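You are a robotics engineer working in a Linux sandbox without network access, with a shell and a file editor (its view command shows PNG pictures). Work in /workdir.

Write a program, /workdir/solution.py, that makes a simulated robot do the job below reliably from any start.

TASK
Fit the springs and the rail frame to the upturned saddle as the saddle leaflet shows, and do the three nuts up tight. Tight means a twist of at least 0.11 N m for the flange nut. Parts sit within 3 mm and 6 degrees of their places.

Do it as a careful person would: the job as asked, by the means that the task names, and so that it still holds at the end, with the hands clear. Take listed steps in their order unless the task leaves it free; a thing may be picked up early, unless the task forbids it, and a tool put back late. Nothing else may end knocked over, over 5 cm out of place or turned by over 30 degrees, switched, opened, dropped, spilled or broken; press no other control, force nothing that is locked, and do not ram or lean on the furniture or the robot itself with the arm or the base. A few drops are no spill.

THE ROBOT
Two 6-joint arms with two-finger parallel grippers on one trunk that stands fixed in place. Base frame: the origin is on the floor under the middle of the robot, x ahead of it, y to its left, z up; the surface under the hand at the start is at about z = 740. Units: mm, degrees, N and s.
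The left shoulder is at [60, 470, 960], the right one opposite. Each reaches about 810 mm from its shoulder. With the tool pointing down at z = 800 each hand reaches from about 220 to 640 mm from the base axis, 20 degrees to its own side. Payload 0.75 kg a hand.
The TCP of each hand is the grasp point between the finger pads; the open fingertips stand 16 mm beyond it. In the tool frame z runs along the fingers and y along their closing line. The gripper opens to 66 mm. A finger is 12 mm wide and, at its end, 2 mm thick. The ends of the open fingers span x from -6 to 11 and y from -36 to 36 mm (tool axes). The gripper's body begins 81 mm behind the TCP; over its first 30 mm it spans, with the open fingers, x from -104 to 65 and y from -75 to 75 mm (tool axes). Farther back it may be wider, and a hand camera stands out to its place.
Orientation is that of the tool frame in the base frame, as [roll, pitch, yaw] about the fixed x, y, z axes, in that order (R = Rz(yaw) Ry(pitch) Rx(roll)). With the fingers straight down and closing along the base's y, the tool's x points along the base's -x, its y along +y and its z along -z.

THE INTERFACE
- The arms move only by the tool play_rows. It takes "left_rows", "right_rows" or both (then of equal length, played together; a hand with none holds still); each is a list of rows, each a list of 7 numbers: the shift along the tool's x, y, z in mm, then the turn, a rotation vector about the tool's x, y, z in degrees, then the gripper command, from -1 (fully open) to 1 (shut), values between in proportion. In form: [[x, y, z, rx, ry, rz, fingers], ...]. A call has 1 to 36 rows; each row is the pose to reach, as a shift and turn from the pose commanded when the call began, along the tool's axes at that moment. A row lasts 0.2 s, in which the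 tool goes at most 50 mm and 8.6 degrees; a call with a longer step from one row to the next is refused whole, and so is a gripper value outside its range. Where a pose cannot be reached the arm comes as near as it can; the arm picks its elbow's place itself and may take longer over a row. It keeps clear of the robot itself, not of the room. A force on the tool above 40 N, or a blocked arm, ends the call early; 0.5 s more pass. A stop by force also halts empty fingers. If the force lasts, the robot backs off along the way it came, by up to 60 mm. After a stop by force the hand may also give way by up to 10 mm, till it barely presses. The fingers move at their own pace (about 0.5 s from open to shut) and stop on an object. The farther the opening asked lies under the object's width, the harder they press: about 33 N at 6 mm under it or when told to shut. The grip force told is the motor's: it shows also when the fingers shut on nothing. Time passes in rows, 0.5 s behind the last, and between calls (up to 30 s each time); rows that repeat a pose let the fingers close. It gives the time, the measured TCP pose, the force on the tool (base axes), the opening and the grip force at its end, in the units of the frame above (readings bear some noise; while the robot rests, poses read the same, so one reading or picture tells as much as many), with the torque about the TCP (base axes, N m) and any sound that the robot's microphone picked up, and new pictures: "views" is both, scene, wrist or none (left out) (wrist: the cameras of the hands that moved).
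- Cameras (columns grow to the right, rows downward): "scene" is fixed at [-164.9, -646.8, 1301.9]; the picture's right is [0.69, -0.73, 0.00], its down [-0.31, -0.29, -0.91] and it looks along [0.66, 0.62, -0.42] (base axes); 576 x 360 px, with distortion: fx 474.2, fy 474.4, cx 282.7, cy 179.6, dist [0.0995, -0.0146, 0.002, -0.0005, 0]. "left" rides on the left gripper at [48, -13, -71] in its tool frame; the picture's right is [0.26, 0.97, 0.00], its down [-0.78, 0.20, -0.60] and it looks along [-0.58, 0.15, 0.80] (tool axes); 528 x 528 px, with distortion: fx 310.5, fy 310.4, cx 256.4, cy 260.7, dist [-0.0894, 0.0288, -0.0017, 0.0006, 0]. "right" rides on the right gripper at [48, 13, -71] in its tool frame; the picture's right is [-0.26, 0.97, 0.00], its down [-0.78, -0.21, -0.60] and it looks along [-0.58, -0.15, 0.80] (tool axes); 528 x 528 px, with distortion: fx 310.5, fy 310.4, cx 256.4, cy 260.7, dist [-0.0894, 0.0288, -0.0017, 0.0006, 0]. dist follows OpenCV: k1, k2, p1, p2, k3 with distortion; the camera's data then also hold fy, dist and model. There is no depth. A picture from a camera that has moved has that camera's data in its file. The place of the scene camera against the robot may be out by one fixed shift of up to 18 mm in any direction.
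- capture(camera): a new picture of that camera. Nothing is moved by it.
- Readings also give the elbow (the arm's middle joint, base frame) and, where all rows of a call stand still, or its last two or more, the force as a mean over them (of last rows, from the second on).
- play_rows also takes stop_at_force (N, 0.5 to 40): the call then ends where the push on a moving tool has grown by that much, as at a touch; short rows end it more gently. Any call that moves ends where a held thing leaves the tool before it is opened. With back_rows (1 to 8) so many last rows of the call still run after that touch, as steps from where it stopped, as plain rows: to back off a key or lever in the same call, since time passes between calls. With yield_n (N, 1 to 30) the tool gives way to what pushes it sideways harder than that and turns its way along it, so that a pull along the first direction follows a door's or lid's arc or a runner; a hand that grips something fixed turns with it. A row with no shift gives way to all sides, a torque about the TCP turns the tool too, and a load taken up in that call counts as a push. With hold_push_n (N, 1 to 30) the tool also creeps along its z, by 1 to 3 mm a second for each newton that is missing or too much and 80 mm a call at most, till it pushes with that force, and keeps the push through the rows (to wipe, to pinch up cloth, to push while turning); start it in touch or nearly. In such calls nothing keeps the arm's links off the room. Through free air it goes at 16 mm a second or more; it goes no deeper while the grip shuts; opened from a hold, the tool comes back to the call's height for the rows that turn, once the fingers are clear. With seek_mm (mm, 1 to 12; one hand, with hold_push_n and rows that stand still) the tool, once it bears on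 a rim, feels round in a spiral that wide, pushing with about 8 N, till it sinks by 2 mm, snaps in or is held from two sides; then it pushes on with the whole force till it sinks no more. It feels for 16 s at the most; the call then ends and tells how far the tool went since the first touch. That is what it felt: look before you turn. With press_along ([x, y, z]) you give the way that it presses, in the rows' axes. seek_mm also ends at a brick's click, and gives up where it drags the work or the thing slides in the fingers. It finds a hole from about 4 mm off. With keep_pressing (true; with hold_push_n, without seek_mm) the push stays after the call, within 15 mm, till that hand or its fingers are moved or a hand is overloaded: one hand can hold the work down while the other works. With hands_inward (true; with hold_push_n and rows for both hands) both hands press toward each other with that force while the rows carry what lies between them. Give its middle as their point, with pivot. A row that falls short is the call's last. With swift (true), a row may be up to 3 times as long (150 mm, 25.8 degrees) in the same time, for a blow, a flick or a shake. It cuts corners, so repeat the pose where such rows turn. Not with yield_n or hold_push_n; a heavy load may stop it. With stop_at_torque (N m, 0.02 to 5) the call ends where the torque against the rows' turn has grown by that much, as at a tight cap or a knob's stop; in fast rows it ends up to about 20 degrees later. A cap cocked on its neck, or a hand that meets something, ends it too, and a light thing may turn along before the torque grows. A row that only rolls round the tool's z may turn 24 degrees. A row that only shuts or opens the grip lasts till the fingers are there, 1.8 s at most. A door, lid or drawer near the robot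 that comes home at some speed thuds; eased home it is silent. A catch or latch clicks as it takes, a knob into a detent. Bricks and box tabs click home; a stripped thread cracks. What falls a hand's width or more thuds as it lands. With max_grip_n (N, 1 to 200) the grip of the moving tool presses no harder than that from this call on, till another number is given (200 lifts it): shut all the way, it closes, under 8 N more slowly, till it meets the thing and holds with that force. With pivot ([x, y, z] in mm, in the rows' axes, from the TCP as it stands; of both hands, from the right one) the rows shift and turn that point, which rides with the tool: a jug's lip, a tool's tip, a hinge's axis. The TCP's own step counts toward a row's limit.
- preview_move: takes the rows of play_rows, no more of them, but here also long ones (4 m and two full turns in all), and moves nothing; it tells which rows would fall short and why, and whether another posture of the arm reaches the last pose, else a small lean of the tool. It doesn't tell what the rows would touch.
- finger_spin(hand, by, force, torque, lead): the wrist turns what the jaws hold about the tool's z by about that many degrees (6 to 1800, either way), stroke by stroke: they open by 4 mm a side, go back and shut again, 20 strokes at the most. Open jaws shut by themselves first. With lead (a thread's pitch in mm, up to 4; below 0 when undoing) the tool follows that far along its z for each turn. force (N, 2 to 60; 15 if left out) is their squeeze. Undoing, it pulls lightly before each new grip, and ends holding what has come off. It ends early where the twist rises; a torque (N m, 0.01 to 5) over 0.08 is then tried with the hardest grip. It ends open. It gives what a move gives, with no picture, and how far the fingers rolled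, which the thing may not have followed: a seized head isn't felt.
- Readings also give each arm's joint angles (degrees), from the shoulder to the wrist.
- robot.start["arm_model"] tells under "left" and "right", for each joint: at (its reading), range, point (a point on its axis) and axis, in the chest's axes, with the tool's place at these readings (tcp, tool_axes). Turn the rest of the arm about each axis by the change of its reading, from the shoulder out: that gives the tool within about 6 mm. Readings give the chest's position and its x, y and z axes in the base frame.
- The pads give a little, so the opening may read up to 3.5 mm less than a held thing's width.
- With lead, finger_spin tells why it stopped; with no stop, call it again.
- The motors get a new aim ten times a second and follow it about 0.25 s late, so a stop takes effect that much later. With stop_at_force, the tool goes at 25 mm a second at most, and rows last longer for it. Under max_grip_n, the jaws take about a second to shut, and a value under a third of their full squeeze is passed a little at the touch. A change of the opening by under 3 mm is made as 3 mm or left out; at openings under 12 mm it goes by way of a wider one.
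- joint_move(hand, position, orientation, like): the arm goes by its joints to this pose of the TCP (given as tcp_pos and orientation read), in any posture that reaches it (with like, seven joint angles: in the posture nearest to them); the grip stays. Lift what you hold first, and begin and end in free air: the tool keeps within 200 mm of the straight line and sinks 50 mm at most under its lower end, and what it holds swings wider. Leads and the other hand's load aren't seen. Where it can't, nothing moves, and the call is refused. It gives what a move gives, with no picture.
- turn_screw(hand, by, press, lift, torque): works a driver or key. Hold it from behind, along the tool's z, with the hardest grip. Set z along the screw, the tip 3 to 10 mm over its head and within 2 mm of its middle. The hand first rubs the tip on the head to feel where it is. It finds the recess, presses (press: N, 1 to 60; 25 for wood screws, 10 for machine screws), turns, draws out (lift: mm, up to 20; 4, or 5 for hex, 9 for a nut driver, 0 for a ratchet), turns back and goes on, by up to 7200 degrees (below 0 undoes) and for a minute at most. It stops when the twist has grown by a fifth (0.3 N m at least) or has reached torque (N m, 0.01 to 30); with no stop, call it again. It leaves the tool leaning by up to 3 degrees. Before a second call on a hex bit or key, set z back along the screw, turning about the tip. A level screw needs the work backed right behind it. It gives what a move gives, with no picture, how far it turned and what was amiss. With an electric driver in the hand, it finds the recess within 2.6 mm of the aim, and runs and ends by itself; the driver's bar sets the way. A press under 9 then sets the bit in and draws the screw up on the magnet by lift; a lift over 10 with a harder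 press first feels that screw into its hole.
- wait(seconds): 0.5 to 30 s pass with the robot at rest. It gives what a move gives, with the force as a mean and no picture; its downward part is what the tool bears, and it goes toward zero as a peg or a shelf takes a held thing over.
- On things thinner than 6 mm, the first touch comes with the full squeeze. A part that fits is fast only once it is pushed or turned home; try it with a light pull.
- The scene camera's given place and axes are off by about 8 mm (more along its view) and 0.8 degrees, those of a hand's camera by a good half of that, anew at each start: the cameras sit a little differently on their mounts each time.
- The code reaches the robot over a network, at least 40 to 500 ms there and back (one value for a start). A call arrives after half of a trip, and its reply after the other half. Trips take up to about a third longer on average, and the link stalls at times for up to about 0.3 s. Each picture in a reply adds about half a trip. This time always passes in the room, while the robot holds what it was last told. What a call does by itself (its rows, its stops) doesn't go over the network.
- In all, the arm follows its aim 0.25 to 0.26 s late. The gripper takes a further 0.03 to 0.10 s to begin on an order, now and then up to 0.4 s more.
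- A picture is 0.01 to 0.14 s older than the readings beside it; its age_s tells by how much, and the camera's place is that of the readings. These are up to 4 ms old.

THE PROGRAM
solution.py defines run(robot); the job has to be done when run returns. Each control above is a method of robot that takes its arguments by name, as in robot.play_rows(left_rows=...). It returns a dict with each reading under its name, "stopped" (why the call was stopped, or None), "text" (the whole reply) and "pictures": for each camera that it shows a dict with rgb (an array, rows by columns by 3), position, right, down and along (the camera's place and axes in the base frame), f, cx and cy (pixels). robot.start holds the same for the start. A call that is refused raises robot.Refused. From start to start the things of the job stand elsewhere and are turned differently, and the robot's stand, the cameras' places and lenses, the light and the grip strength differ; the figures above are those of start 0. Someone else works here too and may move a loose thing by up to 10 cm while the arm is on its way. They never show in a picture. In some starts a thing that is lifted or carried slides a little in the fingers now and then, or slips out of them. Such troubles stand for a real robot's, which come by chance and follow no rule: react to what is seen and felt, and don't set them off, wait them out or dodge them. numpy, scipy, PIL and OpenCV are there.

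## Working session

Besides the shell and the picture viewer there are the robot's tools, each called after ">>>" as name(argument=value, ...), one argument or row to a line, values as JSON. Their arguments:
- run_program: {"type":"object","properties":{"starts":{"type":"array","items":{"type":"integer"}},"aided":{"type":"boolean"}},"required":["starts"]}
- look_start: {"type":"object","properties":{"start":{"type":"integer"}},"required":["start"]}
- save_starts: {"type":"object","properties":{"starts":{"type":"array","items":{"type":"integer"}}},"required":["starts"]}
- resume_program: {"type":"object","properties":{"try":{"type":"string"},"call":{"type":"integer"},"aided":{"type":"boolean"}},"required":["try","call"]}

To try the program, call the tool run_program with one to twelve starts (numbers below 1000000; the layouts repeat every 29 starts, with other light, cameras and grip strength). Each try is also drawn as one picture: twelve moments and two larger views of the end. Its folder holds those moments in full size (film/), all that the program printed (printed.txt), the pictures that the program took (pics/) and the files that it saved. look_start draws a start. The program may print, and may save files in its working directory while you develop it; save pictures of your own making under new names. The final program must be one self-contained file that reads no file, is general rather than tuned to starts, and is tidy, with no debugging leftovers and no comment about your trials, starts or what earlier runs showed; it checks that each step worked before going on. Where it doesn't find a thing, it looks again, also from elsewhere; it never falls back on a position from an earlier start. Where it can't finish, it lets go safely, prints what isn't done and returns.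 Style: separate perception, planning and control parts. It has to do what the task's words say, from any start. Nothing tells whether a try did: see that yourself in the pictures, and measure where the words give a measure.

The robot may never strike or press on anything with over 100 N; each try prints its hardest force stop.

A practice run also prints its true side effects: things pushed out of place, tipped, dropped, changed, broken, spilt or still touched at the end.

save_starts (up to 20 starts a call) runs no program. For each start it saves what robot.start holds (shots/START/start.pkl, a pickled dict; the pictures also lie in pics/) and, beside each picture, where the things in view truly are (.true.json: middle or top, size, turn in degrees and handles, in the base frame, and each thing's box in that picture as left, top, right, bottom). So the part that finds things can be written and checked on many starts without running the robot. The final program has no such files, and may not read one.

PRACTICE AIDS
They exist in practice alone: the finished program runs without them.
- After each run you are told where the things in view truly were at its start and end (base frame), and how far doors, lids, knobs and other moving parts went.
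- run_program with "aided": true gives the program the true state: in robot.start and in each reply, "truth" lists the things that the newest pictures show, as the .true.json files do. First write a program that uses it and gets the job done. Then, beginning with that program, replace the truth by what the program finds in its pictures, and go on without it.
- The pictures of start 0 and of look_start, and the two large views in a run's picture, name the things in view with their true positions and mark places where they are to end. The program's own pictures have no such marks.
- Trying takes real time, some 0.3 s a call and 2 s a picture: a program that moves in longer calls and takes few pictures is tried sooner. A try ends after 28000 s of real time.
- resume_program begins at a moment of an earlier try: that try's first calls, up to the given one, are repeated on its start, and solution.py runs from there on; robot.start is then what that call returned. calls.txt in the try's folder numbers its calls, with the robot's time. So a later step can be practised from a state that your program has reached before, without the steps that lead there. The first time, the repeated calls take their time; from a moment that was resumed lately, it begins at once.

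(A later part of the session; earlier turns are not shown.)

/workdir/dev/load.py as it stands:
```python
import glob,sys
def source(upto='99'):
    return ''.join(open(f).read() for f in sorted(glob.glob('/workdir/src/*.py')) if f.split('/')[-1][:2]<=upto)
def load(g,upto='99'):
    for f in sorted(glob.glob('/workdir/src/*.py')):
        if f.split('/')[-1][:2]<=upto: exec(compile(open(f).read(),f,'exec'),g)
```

```bash
cd /workdir; cp old/solution_035.py solution.py; cmp solution.py old/solution_035.py && echo restored; ls src; cat src/9*job*.py | sed -n 1,300p
```

```text
restored
10_geometry.py
20_solids.py
30_picture.py
40_kit.py
50_kinematics.py
60_scene.py
70_planning.py
80_arm.py
85_handling.py
87_nuts.py
90_job.py
# ======================================================================================
# The job
# ======================================================================================


class Job:
    PATIENCE = 8        # setbacks in one step
    OVERVIEWS = [(450, 40), (450, -80), (450, 160), (520, 0), (400, -40)]       # base frame
    SIGHTS = {"left": [(-120, 130), (70, 130), (70, 310), (-120, 330)],
              "right": [(-120, -60), (80, -40), (70, -240), (-100, -300)]}
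    CLOSE_SIGHTS = [(x, y) for x, ys in ((-165, range(-360, 361, 144)), (-25, range(360, -361, -144)),
                                         (115, range(-360, 361, 144))) for y in ys]
    LOOKS = ((FRAME,), (LARGE_SPRING,), (LOWER_CUP, UPPER_CUP), (BRACE,), (NOSE_SPRING,), (NUT,))

    def __init__(self, robot):
        self.scene = Scene()
        self.arms = [Arm(robot, side, self.scene) for side in ("left", "right")]
        self.steps, self.slack_nuts = leaflet_steps(), []
        self.handling, self.surveyed, self.trouble = None, False, None

    def undone(self):
        return ([f"the {step.name} is not fitted" for step in self.steps]
                + [f"the {step.name} is not tight" for step, _ in self.slack_nuts])

    def run(self):
        setbacks = 0
        while self.undone() and setbacks < self.PATIENCE:
            try:
                if setbacks:
                    self.recover()
                self.handling = None
                if self.steps:
                    self.fit_next(setbacks)
                else:
                    self.tighten_next(setbacks)
                setbacks = 0
            except (Setback, np.linalg.LinAlgError) as setback:
                print(f"Setback: {setback}.")
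                setbacks, self.surveyed = setbacks + 1, False
                if self.handling:
                    arm, aimed = self.handling.arm, self.handling.aimed
                    self.scene.shunned.append((arm, aimed))
                    self.trouble = on_floor(arm.tip if arm.held else carry(aimed, FINGERTIP))
        self.stand_clear()

    # ---- looking

    def orient(self, arm):
        """Finds the board from above, if the arm has lost it or not yet seen it."""
        if arm.oriented:
            return
        arm.errors = ArmErrors(arm.linkage, arm.mount, np.eye(4))
        known = [carry(inverse(other.errors.base), (-25, 20, 0))[:2] for other in self.arms if other.oriented]
        for index, (x, y) in enumerate(known + self.OVERVIEWS):
            tool = viewpoint(arm, np.array([x, y, TABLE_Z + 30]), 330, 20 * (index % 3))
            if tool is not None and not arm.oriented:
                arm.jump(tool)
                arm.look(place=False)
                arm.find_board()
        if not arm.oriented:
            raise Setback("the saddle cannot be found")

    def survey(self, effort, known=()):
        """Finds the loose parts anew; looks closer, and from other sides, while one that is needed is missing."""
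        pictures = []
        for arm in self.arms:
            self.make_room(arm)
            if not arm.oriented:
                self.orient(arm)
                pictures.append(arm.see())
            pictures += self.view(arm, [(x, y, 10) for x, y in self.SIGHTS[arm.side]], 300, 0)
        trouble = self.trouble if effort else None
        if trouble is not None:
            pictures += self.close_views(trouble)
        self.scene.loose = list(known)
        self.list_parts(pictures, trouble)
        for arm, sign in zip(self.arms, (1, -1)):
            if any(self.missing(kinds) > 0 for kinds in self.LOOKS):
                self.make_room(arm)
                sights = [(x, y, 10) for x, y in self.CLOSE_SIGHTS if sign * y > 0]
                pictures = pictures[-14:] + self.view(arm, sights, 230, (30, -30, 0)[effort % 3])
                self.list_parts(pictures, None)
        self.surveyed = True

    def list_parts(self, pictures, trouble):
        """Lists the needed parts that the pictures show plainly; for the rest, looks closely wherever they may be."""
        scene = self.scene
        leads = {kinds: scene.discover(kinds[0], pictures, self.missing(kinds)) for kinds in self.LOOKS if self.missing(kinds) > 0}
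        for kinds, guesses in leads.items():
            for guess in guesses[:self.missing(kinds) + 1]:
                if self.missing(kinds) > 0 and not scene.overlaps(guess):
                    pictures = pictures + self.close_views(guess.middle)
                    scene.discover_near(kinds[0], pictures, self.missing(kinds), guess.middle, 45)
            if self.missing(kinds) > 0 and trouble is not None:
                scene.discover_near(kinds[0], pictures, self.missing(kinds), trouble, 110)

    def close_views(self, point):
        """Pictures of a point from above and from two sides."""
        for arm in sorted(self.arms, key=lambda arm: length(arm.shoulder - point) + length(arm.tip - point) / 2):
            self.make_room(arm)
            self.orient(arm)
            pictures = [picture for turn_by, lean in ((-55, 15), (0, -5), (55, 15))
                        for picture in self.view(arm, [point], 190, turn_by, lean)]
            if pictures:
                return pictures
        return [arm.look()]

    def view(self, arm, points, distance, turn_by=0.0, lean=-5.0):
        tools = [viewpoint(arm, np.array(point, float), distance, turn_by, lean) for point in points]
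        balls, arm.grip = self.scene.obstacles(), -1.0
        return [arm.travel(tool, 15, look=True) for tool in tools
                if tool is not None and clearance(arm.hand, tool, (FULL_OPENING,), balls) > 12]

    def inspect(self, part):
        """Looks closely, from several sides, for a part that may be on the saddle. Gives its pose, or None."""
        where, top = None, part.top
        if not part.sharp:
            return self.scene.find_on_saddle(part, self.close_views(top))
        arms = sorted(self.arms, key=lambda arm: length(arm.tip - top))
        for arm, (distance, turn_by) in itertools.product(arms, ((165, 0), (185, 45))):
            self.make_room(arm)
            self.orient(arm)
            for picture in self.view(arm, [top], distance, turn_by):
                seen = self.scene.find_on_saddle(part, [picture])
                if seen is not None and sits(seen, part.pose):
                    return seen
                if seen is not None and seen[2, 3] > part.pose[2, 3] - 2:
                    where = seen
        return where

    def missing(self, kinds):
        return sum(step.kind in kinds for step in self.steps) - sum(part.kind in kinds for part in self.scene.loose)

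    # ---- working

    def fit_next(self, effort):
        step, misplaced = self.steps[0], []
        if step.tried and effort:
            part = Part(step.kind, self.scene.saddle.pose @ step.place)
            part.pose = self.inspect(part)
            if self.accept(step, part):
                return
            misplaced = [] if part.pose is None else [part]
        if not self.surveyed or not any(part.kind is step.kind for part in self.scene.loose):
            self.survey(effort, misplaced)
        part, picture = self.bring(step, misplaced or self.parts_for(step))
        part.pose = shifted(part.pose, (self.scene.saddle.pose @ step.place - part.pose)[:3, 3])
        part.pose = self.scene.find_on_saddle(part, [picture] + ([] if part.sharp else self.close_views(part.top)))
        if not self.accept(step, part):
            raise Setback(f"the {step.name} is not seen in its place")

    def parts_for(self, step):
        """The loose parts that will do for a step; if none lies the right way up, one is turned over."""
        kinds = next(kinds for kinds in self.LOOKS if step.kind in kinds)
        for _ in range(4):
            parts = [part for part in self.scene.loose if part.kind is step.kind and part.upright]
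            spares = [part for part in self.scene.loose
                      if part.kind is step.kind or (part.kind in kinds and self.missing([part.kind]) < 0)]
            if parts:
                return parts
            move = plan_tipping(self.scene, self.arms, [part for part in spares if part.kind in TIPPING_GRIPS])
            if move is None:
                break
            self.take(move).tip_out()
            spot = on_floor(move.goal[:3, 3])
            self.scene.discover_near(kinds[0], self.close_views(spot), 1, spot, 70)
        raise Setback(f"no {step.kind.name} is found that can be put the right way up")

    def bring(self, step, parts):
        """Puts one of the parts on the saddle, if need be by way of rests on the board. Gives it, and a picture of it."""
        for _ in range(4):
            place = raised(self.scene.saddle.pose @ step.place, step.drop)
            plan = plan_move(self.scene, self.arms, parts, place, step.gates[0] + 12)
            if plan is None:
                break
            move, direct = plan
            handling = self.take(move)
            if direct:
                return handling.part, handling.put_on(step)
            handling.set_down(move.goal)
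        raise Setback(f"the {step.kind.name} cannot be brought to its place")

    def take(self, move):
        self.make_room(move.arm)
        self.handling = Handling(move)
        self.handling.take()
        return self.handling

    def accept(self, step, part):
        """Counts the step as done if the part was seen in its place, and tells whether it was."""
        if part.pose is None or not sits(part.pose, self.scene.saddle.pose @ step.place):
            return False
        self.scene.add_fitted(part, step.place)
        self.steps.remove(step)
        if part.kind is NUT:
            self.slack_nuts.append((step, part))
        return True

    def tighten_next(self, effort):
        step, nut = self.slack_nuts[0]
        for arm in self.arms:
            if not arm.oriented:
                self.make_room(arm)
                self.orient(arm)
        if effort and self.inspect(nut) is None:
            self.scene.fitted.remove(nut)
            self.trouble = on_floor(nut.middle)
            self.steps.append(self.slack_nuts.pop(0)[0])
            raise Setback(f"the {step.name} is not there any more")
        strokes = Strokes(self.scene, self.arms, nut)
        if np.isinf(strokes.cost):
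            raise Setback(f"the {step.name} cannot be reached")
        self.make_room(strokes.arm)
        tightening = Tightening(strokes, nut)
        tightening.run()
        self.slack_nuts.pop(0)
        print(f"The {step.name} is tight: the twist reads {tightening.twist:.2f} N m.")

    # ---- keeping out of the way

    def park(self, arm):
        home = tool_at(np.array([300.0, 380.0 if arm.side == "left" else -380.0, 990.0]), 0)
        if length((arm.linkage.tool(arm.joints) - home)[:3, 3]) < 60:
            return
        if arm.oriented:
            arm.travel(arm.errors.base @ home, 25)
        else:
            arm.jump(arm.errors.base @ home)

    def make_room(self, arm):
        for other in self.arms:
            if other is not arm:
                self.park(other)

    def recover(self):
        """Frees both hands and lifts them clear of the work."""
        for arm in self.arms:
            if arm.held and self.handling.gripped:
                arm.rise(max(125 - (arm.tool @ arm.hold)[2, 3], 5))
                self.orient(arm)
                self.set_aside(arm)
            elif arm.held or arm.grip > 0.9:
                arm.held = None
                arm.set_opening(min(arm.opening + 14, FULL_OPENING))
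            if arm.lag.astray or arm.tip[2] < 135:
                arm.rise(max(135 - arm.tip[2], 10))

    def set_aside(self, arm):
        move = self.handling.move

        def cost(berth):
            return berth.leaving[self.arms.index(arm), move.family] + length((berth.where[:3, 3] - arm.tip)[:2]) / 150

        berths = [berth.examine(self.scene) for berth in sorted(rests(self.scene, move.source), key=cost)[:6]]
        self.handling.set_down(move.goal_at(min(berths + [move.source], key=cost)))

    def stand_clear(self):
        for _ in range(3):
            try:
                self.recover()
                for arm in self.arms:
                    self.park(arm)
                return
            except (Setback, np.linalg.LinAlgError) as setback:
                print(f"Setback: {setback}.")


def run(robot):
    job = Job(robot)
    job.run()
    undone = job.undone()
    print("Not done: " + "; ".join(undone) + "." if undone else "The saddle is assembled and its three nuts are tight.")
```

```bash
cd /workdir; for d in runs/035_start* runs/034_start*; do echo "== $d: $(grep -c . $d/calls.txt) calls"; grep -v "is tight" $d/printed.txt | cut -c1-170; done; cat runs/035_start260/printed.txt
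```

```text
== runs/035_start252: 434 calls
Setback: the left arm was stopped on its way (stopped in row 10 (left hand): the held thing left the tool; the commanded pose is now the measured one).
The saddle is assembled and its three nuts are tight.
== runs/035_start253: 457 calls
Setback: the right arm was stopped on its way (stopped in row 6 (right hand): the held thing left the tool; the commanded pose is now the measured one).
The saddle is assembled and its three nuts are tight.
== runs/035_start254: 430 calls
The saddle is assembled and its three nuts are tight.
== runs/035_start255: 409 calls
Setback: the flange nut on the nose stud is not seen in its place.
The saddle is assembled and its three nuts are tight.
== runs/035_start256: 455 calls
The saddle is assembled and its three nuts are tight.
== runs/035_start257: 388 calls
The saddle is assembled and its three nuts are tight.
== runs/035_start258: 419 calls
The saddle is assembled and its three nuts are tight.
== runs/035_start259: 359 calls
The saddle is assembled and its three nuts are tight.
== runs/035_start260: 831 calls
Setback: a flange nut does not come tight.
Setback: a flange nut does not come tight.
The saddle is assembled and its three nuts are tight.
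== runs/035_start261: 348 calls
The saddle is assembled and its three nuts are tight.
== runs/035_start262: 454 calls
Setback: the flange nut on the nose stud is not seen in its place.
The saddle is assembled and its three nuts are tight.
== runs/035_start263: 394 calls
The saddle is assembled and its three nuts are tight.
== runs/034_start240: 421 calls
Setback: the left arm was stopped on its way.
The saddle is assembled and its three nuts are tight.
== runs/034_start241: 425 calls
Setback: the nose spring is not where it was.
The saddle is assembled and its three nuts are tight.
== runs/034_start242: 332 calls
The saddle is assembled and its three nuts are tight.
== runs/034_start243: 395 calls
Setback: the large spring is not where it was.
The saddle is assembled and its three nuts are tight.
== runs/034_start244: 344 calls
The saddle is assembled and its three nuts are tight.
== runs/034_start245: 424 calls
The saddle is assembled and its three nuts are tight.
== runs/034_start246: 418 calls
Setback: the large spring is not where it was.
The saddle is assembled and its three nuts are tight.
== runs/034_start247: 390 calls
Setback: the flange nut is not held rightly.
The saddle is assembled and its three nuts are tight.
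== runs/034_start248: 351 calls
The saddle is assembled and its three nuts are tight.
== runs/034_start249: 382 calls
The saddle is assembled and its three nuts are tight.
== runs/034_start250: 351 calls
Setback: the flange nut on the nose stud is not seen in its place.
The saddle is assembled and its three nuts are tight.
== runs/034_start251: 398 calls
Setback: the right arm was stopped on its way.
Setback: the left arm was stopped on its way.
Setback: the flange nut on the nose stud is not seen in its place.
The saddle is assembled and its three nuts are tight.
Setback: a flange nut does not come tight.
Setback: a flange nut does not come tight.
The flange nut on the far stud is tight: the twist reads 0.23 N m.
The flange nut on the near stud is tight: the twist reads 0.27 N m.
The flange nut on the nose stud is tight: the twist reads 0.28 N m.
The saddle is assembled and its three nuts are tight.
```

>>> run_program(
  starts=[264,265,266,267,268,269,270,271,272,273,274,275],
  aided=false,
)

```text
start 264: the program ran to its end; ended at 1228 s after 402 calls; force stops 0; side effects: none; picture: runs/040_start264/film.png
truly, at the start (base frame, mm): spring cup middle [385.0, 250.0, 761.0], turned -90.0 degrees; spring cup middle [385.0, 390.0, 757.0], turned -90.0 degrees; large coil spring middle [313.0, 443.0, 770.0], turned 91.0 degrees; spring cup middle [460.0, 250.0, 761.0], turned -90.0 degrees; spring cup middle [460.0, 390.0, 757.0], turned -90.0 degrees; large coil spring middle [460.0, 320.0, 779.0], turned -90.0 degrees; small nose spring middle [301.0, 27.0, 751.0], turned -90.0 degrees; rail frame middle [425.0, -199.0, 773.0], turned -98.0 degrees; cross brace middle [550.0, 345.0, 760.0], turned -90.0 degrees; flange nut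 middle [555.0, -117.0, 762.0], turned -90.0 degrees; flange nut middle [555.0, -179.0, 762.0], turned -90.0 degrees; flange nut middle [555.0, -241.0, 762.0], turned -90.0 degrees; saddle top middle [455.0, 65.0, 805.0], turned -90.0 degrees; saddle board middle [480.0, 60.0, 764.0], turned -90.0 degrees
truly, at the end (base frame, mm): spring cup middle [395.0, 142.0, 776.0], turned -91.0 degrees; spring cup middle [514.0, 138.0, 833.0], turned -106.0 degrees; large coil spring middle [514.0, 138.0, 805.0], turned 60.0 degrees; spring cup middle [514.0, 138.0, 776.0], turned 0.0 degrees; spring cup middle [395.0, 141.0, 833.0], turned -121.0 degrees; large coil spring middle [395.0, 141.0, 805.0], turned -120.0 degrees; small nose spring middle [450.0, -29.0, 792.0], turned -90.0 degrees; rail frame middle [452.0, 54.0, 837.0], turned -91.0 degrees; cross brace middle [454.0, 141.0, 843.0], turned -2.0 degrees; flange nut middle [515.0, 139.0, 851.0], turned 169.0 degrees; flange nut middle [395.0, 142.0, 851.0], turned -146.0 degrees; flange nut middle [450.0, -30.0, 821.0], turned -84.0 degrees; cage nut middle [590.0, -465.0, 761.0], turned -90.0 degrees; saddle top middle [453.0, 65.0, 805.0], turned -91.0 degrees; dust shield middle [655.0, -465.0, 759.0], turned -90.0 degrees; saddle board middle [478.0, 61.0, 764.0], turned -90.0 degrees
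Setback: the flange nut is not where it was.
The flange nut on the far stud is tight: the twist reads 0.29 N m.
The flange nut on the near stud is tight: the twist reads 0.28 N m.
The flange nut on the nose stud is tight: the twist reads 0.31 N m.
The saddle is assembled and its three nuts are tight.

start 265: the program ran to its end; ended at 1205 s after 440 calls; force stops 0; side effects: none; picture: runs/040_start265/film.png
truly, at the start (base frame, mm): spring cup middle [385.0, 100.0, 761.0], turned -90.0 degrees; spring cup middle [385.0, 240.0, 757.0], turned -90.0 degrees; large coil spring middle [305.0, 63.0, 770.0], turned -152.0 degrees; spring cup middle [460.0, 100.0, 761.0], turned -90.0 degrees; spring cup middle [460.0, 240.0, 757.0], turned -90.0 degrees; large coil spring middle [460.0, 170.0, 779.0], turned -90.0 degrees; small nose spring middle [621.0, -160.0, 769.0], turned -157.0 degrees; rail frame middle [399.0, -333.0, 764.0], turned -174.0 degrees; cross brace middle [550.0, 195.0, 760.0], turned -90.0 degrees; flange nut middle [555.0, -267.0, 762.0], turned -90.0 degrees; flange nut middle [555.0, -329.0, 762.0], turned -90.0 degrees; flange nut middle [555.0, -391.0, 762.0], turned -90.0 degrees; saddle top middle [455.0, -85.0, 805.0], turned -90.0 degrees; saddle board middle [480.0, -90.0, 764.0], turned -90.0 degrees
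truly, at the end (base frame, mm): spring cup middle [514.0, -10.0, 776.0], turned -120.0 degrees; spring cup middle [394.0, -9.0, 833.0], turned -47.0 degrees; large coil spring middle [514.0, -10.0, 805.0], turned -152.0 degrees; spring cup middle [514.0, -10.0, 833.0], turned -45.0 degrees; small nose spring middle [453.0, -179.0, 792.0], turned -115.0 degrees; rail frame middle [453.0, -95.0, 837.0], turned -90.0 degrees; cross brace middle [454.0, -8.0, 843.0], turned 0.0 degrees; flange nut middle [453.0, -179.0, 821.0], turned 130.0 degrees; saddle board middle [481.0, -90.0, 764.0], turned -90.0 degrees; saddle top middle [454.0, -85.0, 805.0], turned -90.0 degrees; cage nut middle [590.0, -615.0, 761.0], turned -90.0 degrees
The flange nut on the far stud is tight: the twist reads 0.32 N m.
The flange nut on the near stud is tight: the twist reads 0.28 N m.
The flange nut on the nose stud is tight: the twist reads 0.28 N m.
The saddle is assembled and its three nuts are tight.

start 266: the program ran to its end; ended at 1368 s after 473 calls; force stops 0; side effects: none; picture: runs/040_start266/film.png
truly, at the start (base frame, mm): spring cup middle [435.0, 250.0, 761.0], turned -90.0 degrees; spring cup middle [435.0, 390.0, 757.0], turned -90.0 degrees; large coil spring middle [356.0, 142.0, 770.0], turned 74.0 degrees; spring cup middle [510.0, 250.0, 761.0], turned -90.0 degrees; spring cup middle [510.0, 390.0, 757.0], turned -90.0 degrees; large coil spring middle [493.0, 458.0, 770.0], turned 64.0 degrees; small nose spring middle [655.0, 104.0, 769.0], turned 84.0 degrees; rail frame middle [459.0, -209.0, 763.0], turned 48.0 degrees; cross brace middle [600.0, 345.0, 760.0], turned -90.0 degrees; flange nut middle [605.0, -117.0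, 762.0], turned -90.0 degrees; flange nut middle [605.0, -179.0, 762.0], turned -90.0 degrees; flange nut middle [605.0, -241.0, 762.0], turned -90.0 degrees; saddle top middle [505.0, 65.0, 805.0], turned -90.0 degrees; saddle board middle [530.0, 60.0, 764.0], turned -90.0 degrees
truly, at the end (base frame, mm): spring cup middle [442.0, 139.0, 776.0], turned -89.0 degrees; spring cup middle [562.0, 138.0, 833.0], turned -165.0 degrees; large coil spring middle [562.0, 139.0, 805.0], turned 59.0 degrees; spring cup middle [442.0, 139.0, 833.0], turned -120.0 degrees; large coil spring middle [442.0, 139.0, 805.0], turned 24.0 degrees; small nose spring middle [503.0, -31.0, 792.0], turned 74.0 degrees; rail frame middle [502.0, 54.0, 837.0], turned -90.0 degrees; cross brace middle [502.0, 140.0, 843.0], turned 0.0 degrees; flange nut middle [442.0, 139.0, 851.0], turned 153.0 degrees; flange nut middle [562.0, 139.0, 851.0], turned 155.0 degrees; saddle top middle [502.0, 63.0, 805.0], turned -90.0 degrees; cage nut middle [640.0, -465.0, 761.0], turned -90.0 degrees; cage nut middle [640.0, -530.0, 761.0], turned -90.0 degrees
The flange nut on the far stud is tight: the twist reads 0.32 N m.
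The flange nut on the near stud is tight: the twist reads 0.27 N m.
The flange nut on the nose stud is tight: the twist reads 0.29 N m.
The saddle is assembled and its three nuts are tight.

start 267: the program ran to its end; ended at 1215 s after 414 calls; force stops 0; side effects: none; picture: runs/040_start267/film.png
truly, at the start (base frame, mm): spring cup middle [385.0, 100.0, 761.0], turned -90.0 degrees; spring cup middle [385.0, 240.0, 757.0], turned -90.0 degrees; large coil spring middle [304.0, -56.0, 770.0], turned -98.0 degrees; spring cup middle [460.0, 100.0, 761.0], turned -90.0 degrees; spring cup middle [460.0, 240.0, 757.0], turned -90.0 degrees; large coil spring middle [300.0, 142.0, 770.0], turned -4.0 degrees; small nose spring middle [327.0, 301.0, 760.0], turned -116.0 degrees; rail frame middle [396.0, -323.0, 762.0], turned 16.0 degrees; cross brace middle [550.0, 195.0, 760.0], turned -90.0 degrees; flange nut middle [555.0, -267.0, 762.0], turned -90.0 degrees; flange nut middle [555.0, -329.0, 762.0], turned -90.0 degrees; flange nut middle [555.0, -391.0, 762.0], turned -90.0 degrees; saddle top middle [455.0, -85.0, 805.0], turned -90.0 degrees; saddle board middle [480.0, -90.0, 764.0], turned -90.0 degrees; saddle leaflet middle [750.0, -365.0, 873.0], turned -90.0 degrees
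truly, at the end (base frame, mm): spring cup middle [512.0, -9.0, 776.0], turned -121.0 degrees; spring cup middle [392.0, -9.0, 833.0], turned -60.0 degrees; spring cup middle [512.0, -9.0, 833.0], turned -44.0 degrees; large coil spring middle [511.0, -9.0, 805.0], turned -20.0 degrees; small nose spring middle [452.0, -179.0, 792.0], turned -173.0 degrees; rail frame middle [452.0, -94.0, 837.0], turned -90.0 degrees; cross brace middle [452.0, -8.0, 843.0], turned 0.0 degrees; flange nut middle [453.0, -179.0, 821.0], turned -94.0 degrees; flange nut middle [512.0, -8.0, 851.0], turned -106.0 degrees; saddle board middle [480.0, -90.0, 764.0], turned -90.0 degrees; saddle top middle [452.0, -84.0, 805.0], turned -90.0 degrees
The flange nut on the far stud is tight: the twist reads 0.24 N m.
The flange nut on the near stud is tight: the twist reads 0.27 N m.
The flange nut on the nose stud is tight: the twist reads 0.32 N m.
The saddle is assembled and its three nuts are tight.

start 268: the program ran to its end; ended at 1309 s after 464 calls; force stops 0; side effects: none; picture: runs/040_start268/film.png
truly, at the start (base frame, mm): spring cup middle [435.0, 200.0, 761.0], turned -90.0 degrees; spring cup middle [435.0, 340.0, 757.0], turned -90.0 degrees; large coil spring middle [435.0, 270.0, 779.0], turned -90.0 degrees; spring cup middle [510.0, 200.0, 761.0], turned -90.0 degrees; spring cup middle [510.0, 340.0, 757.0], turned -90.0 degrees; large coil spring middle [354.0, 223.0, 770.0], turned 103.0 degrees; small nose spring middle [483.0, 258.0, 769.0], turned 170.0 degrees; rail frame middle [482.0, -266.0, 764.0], turned 177.0 degrees; cross brace middle [600.0, 295.0, 760.0], turned -90.0 degrees; flange nut middle [605.0, -167.0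, 762.0], turned -90.0 degrees; flange nut middle [605.0, -229.0, 762.0], turned -90.0 degrees; flange nut middle [605.0, -291.0, 762.0], turned -90.0 degrees; saddle top middle [505.0, 15.0, 805.0], turned -90.0 degrees; saddle board middle [530.0, 10.0, 764.0], turned -90.0 degrees
truly, at the end (base frame, mm): spring cup middle [441.0, 88.0, 776.0], turned -62.0 degrees; spring cup middle [441.0, 89.0, 833.0], turned -121.0 degrees; large coil spring middle [561.0, 85.0, 805.0], turned -44.0 degrees; spring cup middle [561.0, 84.0, 833.0], turned -45.0 degrees; large coil spring middle [441.0, 88.0, 805.0], turned 97.0 degrees; rail frame middle [498.0, 1.0, 837.0], turned -92.0 degrees; cross brace middle [501.0, 87.0, 843.0], turned -2.0 degrees; flange nut middle [562.0, 84.0, 851.0], turned 167.0 degrees; flange nut middle [442.0, 89.0, 851.0], turned -98.0 degrees; cage nut middle [640.0, -515.0, 761.0], turned -90.0 degrees
Setback: the large spring is not where it was.
The flange nut on the far stud is tight: the twist reads 0.31 N m.
The flange nut on the near stud is tight: the twist reads 0.27 N m.
The flange nut on the nose stud is tight: the twist reads 0.26 N m.
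The saddle is assembled and its three nuts are tight.

start 269: the program ran to its end; ended at 1079 s after 374 calls; force stops 0; side effects: none; picture: runs/040_start269/film.png
truly, at the start (base frame, mm): spring cup middle [385.0, 200.0, 761.0], turned -90.0 degrees; spring cup middle [385.0, 340.0, 757.0], turned -90.0 degrees; large coil spring middle [468.0, 401.0, 770.0], turned -83.0 degrees; spring cup middle [460.0, 200.0, 761.0], turned -90.0 degrees; spring cup middle [460.0, 340.0, 757.0], turned -90.0 degrees; large coil spring middle [605.0, 304.0, 779.0], turned 117.0 degrees; small nose spring middle [611.0, 71.0, 769.0], turned -168.0 degrees; rail frame middle [361.0, -266.0, 763.0], turned 84.0 degrees; cross brace middle [550.0, 295.0, 760.0], turned -90.0 degrees; flange nut middle [555.0, -167.0, 762.0], turned -90.0 degrees; flange nut middle [555.0, -229.0, 762.0], turned -90.0 degrees; flange nut middle [555.0, -291.0, 762.0], turned -90.0 degrees; saddle top middle [455.0, 15.0, 805.0], turned -90.0 degrees; saddle board middle [480.0, 10.0, 764.0], turned -90.0 degrees
truly, at the end (base frame, mm): spring cup middle [393.0, 92.0, 776.0], turned -77.0 degrees; spring cup middle [512.0, 90.0, 833.0], turned -31.0 degrees; large coil spring middle [392.0, 93.0, 805.0], turned -118.0 degrees; spring cup middle [513.0, 91.0, 776.0], turned 2.0 degrees; spring cup middle [392.0, 92.0, 833.0], turned -120.0 degrees; large coil spring middle [513.0, 90.0, 805.0], turned 88.0 degrees; small nose spring middle [450.0, -78.0, 792.0], turned -178.0 degrees; rail frame middle [451.0, 6.0, 837.0], turned -91.0 degrees; cross brace middle [452.0, 92.0, 843.0], turned -1.0 degrees; flange nut middle [513.0, 91.0, 851.0], turned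 140.0 degrees; flange nut middle [451.0, -79.0, 821.0], turned 145.0 degrees; flange nut middle [393.0, 92.0, 851.0], turned -81.0 degrees; cage nut middle [590.0, -515.0, 761.0], turned -90.0 degrees; cage nut middle [590.0, -580.0, 761.0], turned -90.0 degrees; saddle top middle [452.0, 16.0, 805.0], turned -91.0 degrees; dust shield middle [655.0, -515.0, 759.0], turned -90.0 degrees
The flange nut on the far stud is tight: the twist reads 0.27 N m.
The flange nut on the near stud is tight: the twist reads 0.33 N m.
The flange nut on the nose stud is tight: the twist reads 0.29 N m.
The saddle is assembled and its three nuts are tight.

start 270: the program ran to its end; ended at 1183 s after 420 calls; force stops 0; side effects: none; picture: runs/040_start270/film.png
truly, at the start (base frame, mm): spring cup middle [385.0, 100.0, 761.0], turned -90.0 degrees; spring cup middle [385.0, 240.0, 757.0], turned -90.0 degrees; large coil spring middle [304.0, -136.0, 770.0], turned 164.0 degrees; spring cup middle [460.0, 100.0, 761.0], turned -90.0 degrees; spring cup middle [460.0, 240.0, 757.0], turned -90.0 degrees; large coil spring middle [309.0, 207.0, 770.0], turned 24.0 degrees; small nose spring middle [308.0, 37.0, 760.0], turned 124.0 degrees; rail frame middle [440.0, -341.0, 782.0], turned -90.0 degrees; cross brace middle [550.0, 195.0, 760.0], turned -90.0 degrees; flange nut middle [555.0, -267.0, 762.0], turned -90.0 degrees; flange nut middle [555.0, -329.0, 762.0], turned -90.0 degrees; flange nut middle [555.0, -391.0, 762.0], turned -90.0 degrees; saddle top middle [455.0, -85.0, 805.0], turned -90.0 degrees; saddle board middle [480.0, -90.0, 764.0], turned -90.0 degrees
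truly, at the end (base frame, mm): spring cup middle [515.0, -10.0, 776.0], turned -104.0 degrees; spring cup middle [395.0, -8.0, 833.0], turned -166.0 degrees; large coil spring middle [514.0, -10.0, 805.0], turned 177.0 degrees; spring cup middle [515.0, -10.0, 833.0], turned -165.0 degrees; small nose spring middle [452.0, -179.0, 792.0], turned 96.0 degrees; rail frame middle [453.0, -94.0, 837.0], turned -91.0 degrees; cross brace middle [455.0, -8.0, 843.0], turned -1.0 degrees; flange nut middle [453.0, -179.0, 821.0], turned -96.0 degrees; flange nut middle [515.0, -10.0, 851.0], turned -119.0 degrees; saddle board middle [480.0, -90.0, 764.0], turned -90.0 degrees; saddle top middle [454.0, -85.0, 805.0], turned -91.0 degrees
The flange nut on the far stud is tight: the twist reads 0.25 N m.
The flange nut on the near stud is tight: the twist reads 0.27 N m.
The flange nut on the nose stud is tight: the twist reads 0.24 N m.
The saddle is assembled and its three nuts are tight.

start 271: the program ran to its end; ended at 1330 s after 425 calls; force stops 0; side effects: none; picture: runs/040_start271/film.png
truly, at the start (base frame, mm): spring cup middle [335.0, 150.0, 761.0], turned -90.0 degrees; spring cup middle [335.0, 290.0, 757.0], turned -90.0 degrees; large coil spring middle [365.0, 218.0, 779.0], turned 46.0 degrees; spring cup middle [410.0, 150.0, 761.0], turned -90.0 degrees; spring cup middle [410.0, 290.0, 757.0], turned -90.0 degrees; large coil spring middle [295.0, 353.0, 770.0], turned 177.0 degrees; small nose spring middle [557.0, -102.0, 769.0], turned -159.0 degrees; rail frame middle [358.0, -346.0, 761.0], turned 36.0 degrees; cross brace middle [500.0, 245.0, 760.0], turned -90.0 degrees; flange nut middle [505.0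, -217.0, 762.0], turned -90.0 degrees; flange nut middle [505.0, -279.0, 762.0], turned -90.0 degrees; flange nut middle [505.0, -341.0, 762.0], turned -90.0 degrees; saddle top middle [405.0, -35.0, 805.0], turned -90.0 degrees; saddle board middle [430.0, -40.0, 764.0], turned -90.0 degrees; saddle leaflet middle [700.0, -315.0, 873.0], turned -90.0 degrees
truly, at the end (base frame, mm): spring cup middle [342.0, 41.0, 776.0], turned 0.0 degrees; spring cup middle [462.0, 41.0, 833.0], turned -165.0 degrees; large coil spring middle [462.0, 41.0, 805.0], turned 20.0 degrees; spring cup middle [462.0, 41.0, 776.0], turned -45.0 degrees; spring cup middle [342.0, 41.0, 833.0], turned -119.0 degrees; large coil spring middle [342.0, 42.0, 805.0], turned 148.0 degrees; small nose spring middle [403.0, -129.0, 792.0], turned -145.0 degrees; rail frame middle [402.0, -45.0, 837.0], turned -90.0 degrees; cross brace middle [402.0, 42.0, 843.0], turned 0.0 degrees; flange nut middle [462.0, 41.0, 851.0], turned 138.0 degrees; flange nut middle [342.0, 41.0, 851.0], turned -147.0 degrees; flange nut middle [403.0, -129.0, 821.0], turned -79.0 degrees; saddle leaflet middle [700.0, -315.0, 873.0], turned -90.0 degrees; saddle board middle [429.0, -40.0, 764.0], turned -90.0 degrees
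Setback: the large spring is not where it was.
Setback: the right arm was stopped on its way (stopped in row 6 (right hand): the held thing left the tool; the commanded pose is now the measured one).
The flange nut on the far stud is tight: the twist reads 0.27 N m.
The flange nut on the near stud is tight: the twist reads 0.30 N m.
The flange nut on the nose stud is tight: the twist reads 0.32 N m.
The saddle is assembled and its three nuts are tight.

start 272: the program ran to its end; ended at 1126 s after 408 calls; force stops 0; side effects: none; picture: runs/040_start272/film.png
truly, at the start (base frame, mm): spring cup middle [385.0, 200.0, 761.0], turned -90.0 degrees; spring cup middle [385.0, 340.0, 757.0], turned -90.0 degrees; large coil spring middle [600.0, 357.0, 779.0], turned 5.0 degrees; spring cup middle [460.0, 200.0, 761.0], turned -90.0 degrees; spring cup middle [460.0, 340.0, 757.0], turned -90.0 degrees; large coil spring middle [460.0, 270.0, 779.0], turned -90.0 degrees; small nose spring middle [600.0, 156.0, 769.0], turned 172.0 degrees; rail frame middle [440.0, -241.0, 782.0], turned -90.0 degrees; cross brace middle [550.0, 295.0, 760.0], turned -90.0 degrees; flange nut middle [555.0, -167.0, 762.0], turned -90.0 degrees; flange nut middle [555.0, -229.0, 762.0], turned -90.0 degrees; flange nut middle [555.0, -291.0, 762.0], turned -90.0 degrees; saddle top middle [455.0, 15.0, 805.0], turned -90.0 degrees; saddle board middle [480.0, 10.0, 764.0], turned -90.0 degrees
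truly, at the end (base frame, mm): spring cup middle [393.0, 92.0, 776.0], turned -75.0 degrees; spring cup middle [394.0, 92.0, 833.0], turned -105.0 degrees; large coil spring middle [393.0, 92.0, 805.0], turned -26.0 degrees; spring cup middle [514.0, 90.0, 776.0], turned 18.0 degrees; spring cup middle [514.0, 90.0, 833.0], turned -76.0 degrees; large coil spring middle [513.0, 91.0, 805.0], turned -106.0 degrees; rail frame middle [452.0, 6.0, 837.0], turned -91.0 degrees; cross brace middle [453.0, 92.0, 843.0], turned -1.0 degrees; flange nut middle [394.0, 92.0, 851.0], turned 133.0 degrees; flange nut middle [514.0, 91.0, 851.0], turned 154.0 degrees; cage nut middle [590.0, -515.0, 761.0], turned -90.0 degrees; saddle top middle [453.0, 16.0, 805.0], turned -91.0 degrees; dust shield middle [655.0, -515.0, 759.0], turned -90.0 degrees
The flange nut on the far stud is tight: the twist reads 0.24 N m.
The flange nut on the near stud is tight: the twist reads 0.31 N m.
The flange nut on the nose stud is tight: the twist reads 0.26 N m.
The saddle is assembled and its three nuts are tight.

start 273: the program ran to its end; ended at 1379 s after 366 calls; force stops 0; side effects: sd spring on the floor; picture: runs/040_start273/film.png
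truly, at the start (base frame, mm): spring cup middle [335.0, 150.0, 761.0], turned -90.0 degrees; spring cup middle [335.0, 290.0, 757.0], turned -90.0 degrees; large coil spring middle [258.0, 126.0, 770.0], turned 134.0 degrees; spring cup middle [410.0, 150.0, 761.0], turned -90.0 degrees; spring cup middle [410.0, 290.0, 757.0], turned -90.0 degrees; large coil spring middle [566.0, 22.0, 779.0], turned -142.0 degrees; small nose spring middle [563.0, 247.0, 769.0], turned 158.0 degrees; rail frame middle [344.0, -305.0, 764.0], turned -78.0 degrees; cross brace middle [500.0, 245.0, 760.0], turned -90.0 degrees; flange nut middle [505.0, -217.0, 762.0], turned -90.0 degrees; flange nut middle [505.0, -279.0, 762.0], turned -90.0 degrees; flange nut middle [505.0, -341.0, 762.0], turned -90.0 degrees; saddle top middle [405.0, -35.0, 805.0], turned -90.0 degrees; saddle board middle [430.0, -40.0, 764.0], turned -90.0 degrees
truly, at the end (base frame, mm): spring cup middle [345.0, 40.0, 776.0], turned -90.0 degrees; spring cup middle [335.0, 290.0, 757.0], turned -90.0 degrees; spring cup middle [410.0, 290.0, 757.0], turned -90.0 degrees; large coil spring middle [463.0, 42.0, 805.0], turned -172.0 degrees; small nose spring middle [563.0, 247.0, 769.0], turned 158.0 degrees; rail frame middle [344.0, -305.0, 764.0], turned -78.0 degrees; cross brace middle [500.0, 245.0, 760.0], turned -90.0 degrees; flange nut middle [505.0, -279.0, 762.0], turned -90.0 degrees; flange nut middle [505.0, -341.0, 762.0], turned -90.0 degrees; cage nut middle [540.0, -565.0, 761.0], turned -90.0 degrees; cage nut middle [540.0, -630.0, 761.0], turned -90.0 degrees; dust shield middle [605.0, -565.0, 759.0], turned -90.0 degrees; saddle leaflet middle [700.0, -315.0, 873.0],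 turned -90.0 degrees; saddle board middle [430.0, -40.0, 764.0], turned -90.0 degrees
Setback: the left arm was stopped on its way (stopped in row 5 (left hand): the held thing left the tool; the commanded pose is now the measured one).
Setback: no large spring is found that can be put the right way up.
Setback: no large spring is found that can be put the right way up.
Setback: no large spring is found that can be put the right way up.
Setback: no large spring is found that can be put the right way up.
Setback: no large spring is found that can be put the right way up.
Setback: no large spring is found that can be put the right way up.
Setback: no large spring is found that can be put the right way up.
Setback: no large spring is found that can be put the right way up.
Not done: the large spring on the near stud is not fitted; the upper spring cup on the far stud is not fitted; the upper spring cup on the near stud is not fitted; the nose spring on the nose stud is not fitted; the rail frame is not fitted; the cross brace is not fitted; the flange nut on the far stud is not fitted; the flange nut on the near stud is not fitted; the flange nut on the nose stud is not fitted.

start 274: the program ran to its end; ended at 1197 s after 432 calls; force stops 0; side effects: none; picture: runs/040_start274/film.png
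truly, at the start (base frame, mm): spring cup middle [385.0, 100.0, 761.0], turned -90.0 degrees; spring cup middle [385.0, 240.0, 757.0], turned -90.0 degrees; large coil spring middle [302.0, 151.0, 770.0], turned -178.0 degrees; spring cup middle [460.0, 100.0, 761.0], turned -90.0 degrees; spring cup middle [460.0, 240.0, 757.0], turned -90.0 degrees; large coil spring middle [305.0, 278.0, 770.0], turned -43.0 degrees; small nose spring middle [612.0, -69.0, 769.0], turned -145.0 degrees; rail frame middle [405.0, -420.0, 761.0], turned 78.0 degrees; cross brace middle [550.0, 195.0, 760.0], turned -90.0 degrees; flange nut middle [555.0, -267.0, 762.0], turned -90.0 degrees; flange nut middle [555.0, -329.0, 762.0], turned -90.0 degrees; flange nut middle [555.0, -391.0, 762.0], turned -90.0 degrees; saddle top middle [455.0, -85.0, 805.0], turned -90.0 degrees; saddle board middle [480.0, -90.0, 764.0], turned -90.0 degrees
truly, at the end (base frame, mm): spring cup middle [512.0, -9.0, 776.0], turned -121.0 degrees; spring cup middle [392.0, -9.0, 833.0], turned -166.0 degrees; large coil spring middle [512.0, -10.0, 805.0], turned 153.0 degrees; spring cup middle [392.0, -9.0, 776.0], turned -74.0 degrees; spring cup middle [512.0, -9.0, 833.0], turned -165.0 degrees; large coil spring middle [393.0, -9.0, 805.0], turned -133.0 degrees; small nose spring middle [452.0, -179.0, 792.0], turned -104.0 degrees; rail frame middle [452.0, -95.0, 837.0], turned -90.0 degrees; cross brace middle [452.0, -8.0, 843.0], turned 0.0 degrees; flange nut middle [452.0, -179.0, 821.0], turned -148.0 degrees; saddle board middle [479.0, -90.0, 764.0], turned -90.0 degrees; saddle top middle [452.0, -85.0, 805.0], turned -90.0 degrees; cage nut middle [590.0, -615.0, 761.0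], turned -90.0 degrees
The flange nut on the far stud is tight: the twist reads 0.27 N m.
The flange nut on the near stud is tight: the twist reads 0.30 N m.
The flange nut on the nose stud is tight: the twist reads 0.31 N m.
The saddle is assembled and its three nuts are tight.

start 275: the program ran to its end; ended at 267 s after 108 calls; force stops 0; side effects: sd spring is still touched; picture: runs/040_start275/film.png
truly, at the start (base frame, mm): spring cup middle [335.0, 50.0, 761.0], turned -90.0 degrees; spring cup middle [335.0, 190.0, 757.0], turned -90.0 degrees; large coil spring middle [394.0, 253.0, 770.0], turned -91.0 degrees; spring cup middle [410.0, 50.0, 761.0], turned -90.0 degrees; spring cup middle [410.0, 190.0, 757.0], turned -90.0 degrees; large coil spring middle [464.0, 251.0, 770.0], turned 81.0 degrees; small nose spring middle [274.0, 258.0, 760.0], turned -121.0 degrees; rail frame middle [365.0, -443.0, 764.0], turned -6.0 degrees; cross brace middle [500.0, 145.0, 760.0], turned -90.0 degrees; flange nut middle [505.0, -317.0, 762.0], turned -90.0 degrees; flange nut middle [505.0, -379.0, 762.0], turned -90.0 degrees; flange nut middle [505.0, -441.0, 762.0], turned -90.0 degrees; saddle top middle [405.0, -135.0, 805.0], turned -90.0 degrees; saddle board middle [430.0, -140.0, 764.0], turned -90.0 degrees
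truly, at the end (base frame, mm): spring cup middle [463.0, -57.0, 777.0], turned -120.0 degrees; spring cup middle [335.0, 190.0, 757.0], turned -90.0 degrees; large coil spring middle [467.0, -45.0, 818.0], turned -172.0 degrees; spring cup middle [343.0, -60.0, 779.0], turned -76.0 degrees; small nose spring middle [274.0, 258.0, 760.0], turned -121.0 degrees; rail frame middle [365.0, -443.0, 764.0], turned -6.0 degrees; cross brace middle [500.0, 145.0, 760.0], turned -90.0 degrees; flange nut middle [505.0, -317.0, 762.0], turned -90.0 degrees; flange nut middle [505.0, -379.0, 762.0], turned -90.0 degrees; flange nut middle [505.0, -441.0, 762.0], turned -90.0 degrees; saddle top middle [405.0, -133.0, 809.0], turned -88.0 degrees; saddle board middle [430.0, -140.0, 764.0], turned -90.0 degrees; orange t-shirt middle [737.0, -85.0, 766.0], its own corners (two of the hem, then the upper outer ends) [[714.0, -30.0, 746.0], [761.0, -55.0, 742.0], [703.0, -94.0, 741.0], [883.0, -83.0, 747.0]], the middle of its top edge [775.0, -124.0, 742.0], 20% lying open; folded orange t-shirt middle [725.0, 142.0, 771.0], turned -89.0 degrees; folded orange t-shirt middle [730.0, 148.0, 750.0], turned -91.0 degrees; saddle leaflet middle [700.0, -415.0, 873.0], turned -90.0 degrees
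Setback: the large spring does not go onto its stud.
Setback: the left arm refused a move: row 1 steps farther than a row can; nothing moved.
Setback: the left arm refused a move: row 1 steps farther than a row can; nothing moved.
Setback: the left arm refused a move: row 1 steps farther than a row can; nothing moved.
Setback: the left arm refused a move: row 1 steps farther than a row can; nothing moved.
Setback: the left arm refused a move: row 1 steps farther than a row can; nothing moved.
Setback: the left arm refused a move: row 1 steps farther than a row can; nothing moved.
Setback: the left arm refused a move: row 1 steps farther than a row can; nothing moved.
Setback: the left arm refused a move: row 1 steps farther than a row can; nothing moved.
Setback: the left arm refused a move: row 1 steps farther than a row can; nothing moved.
Setback: the left arm refused a move: row 1 steps farther than a row can; nothing moved.
Not done: the large spring on the far stud is not fitted; the large spring on the near stud is not fitted; the upper spring cup on the far stud is not fitted; the upper spring cup on the near stud is not fitted; the nose spring on the nose stud is not fitted; the rail frame is not fitted; the cross brace is not fitted; the flange nut on the far stud is not fitted; the flange nut on the near stud is not fitted; the flange nut on the nose stud is not fitted.
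```

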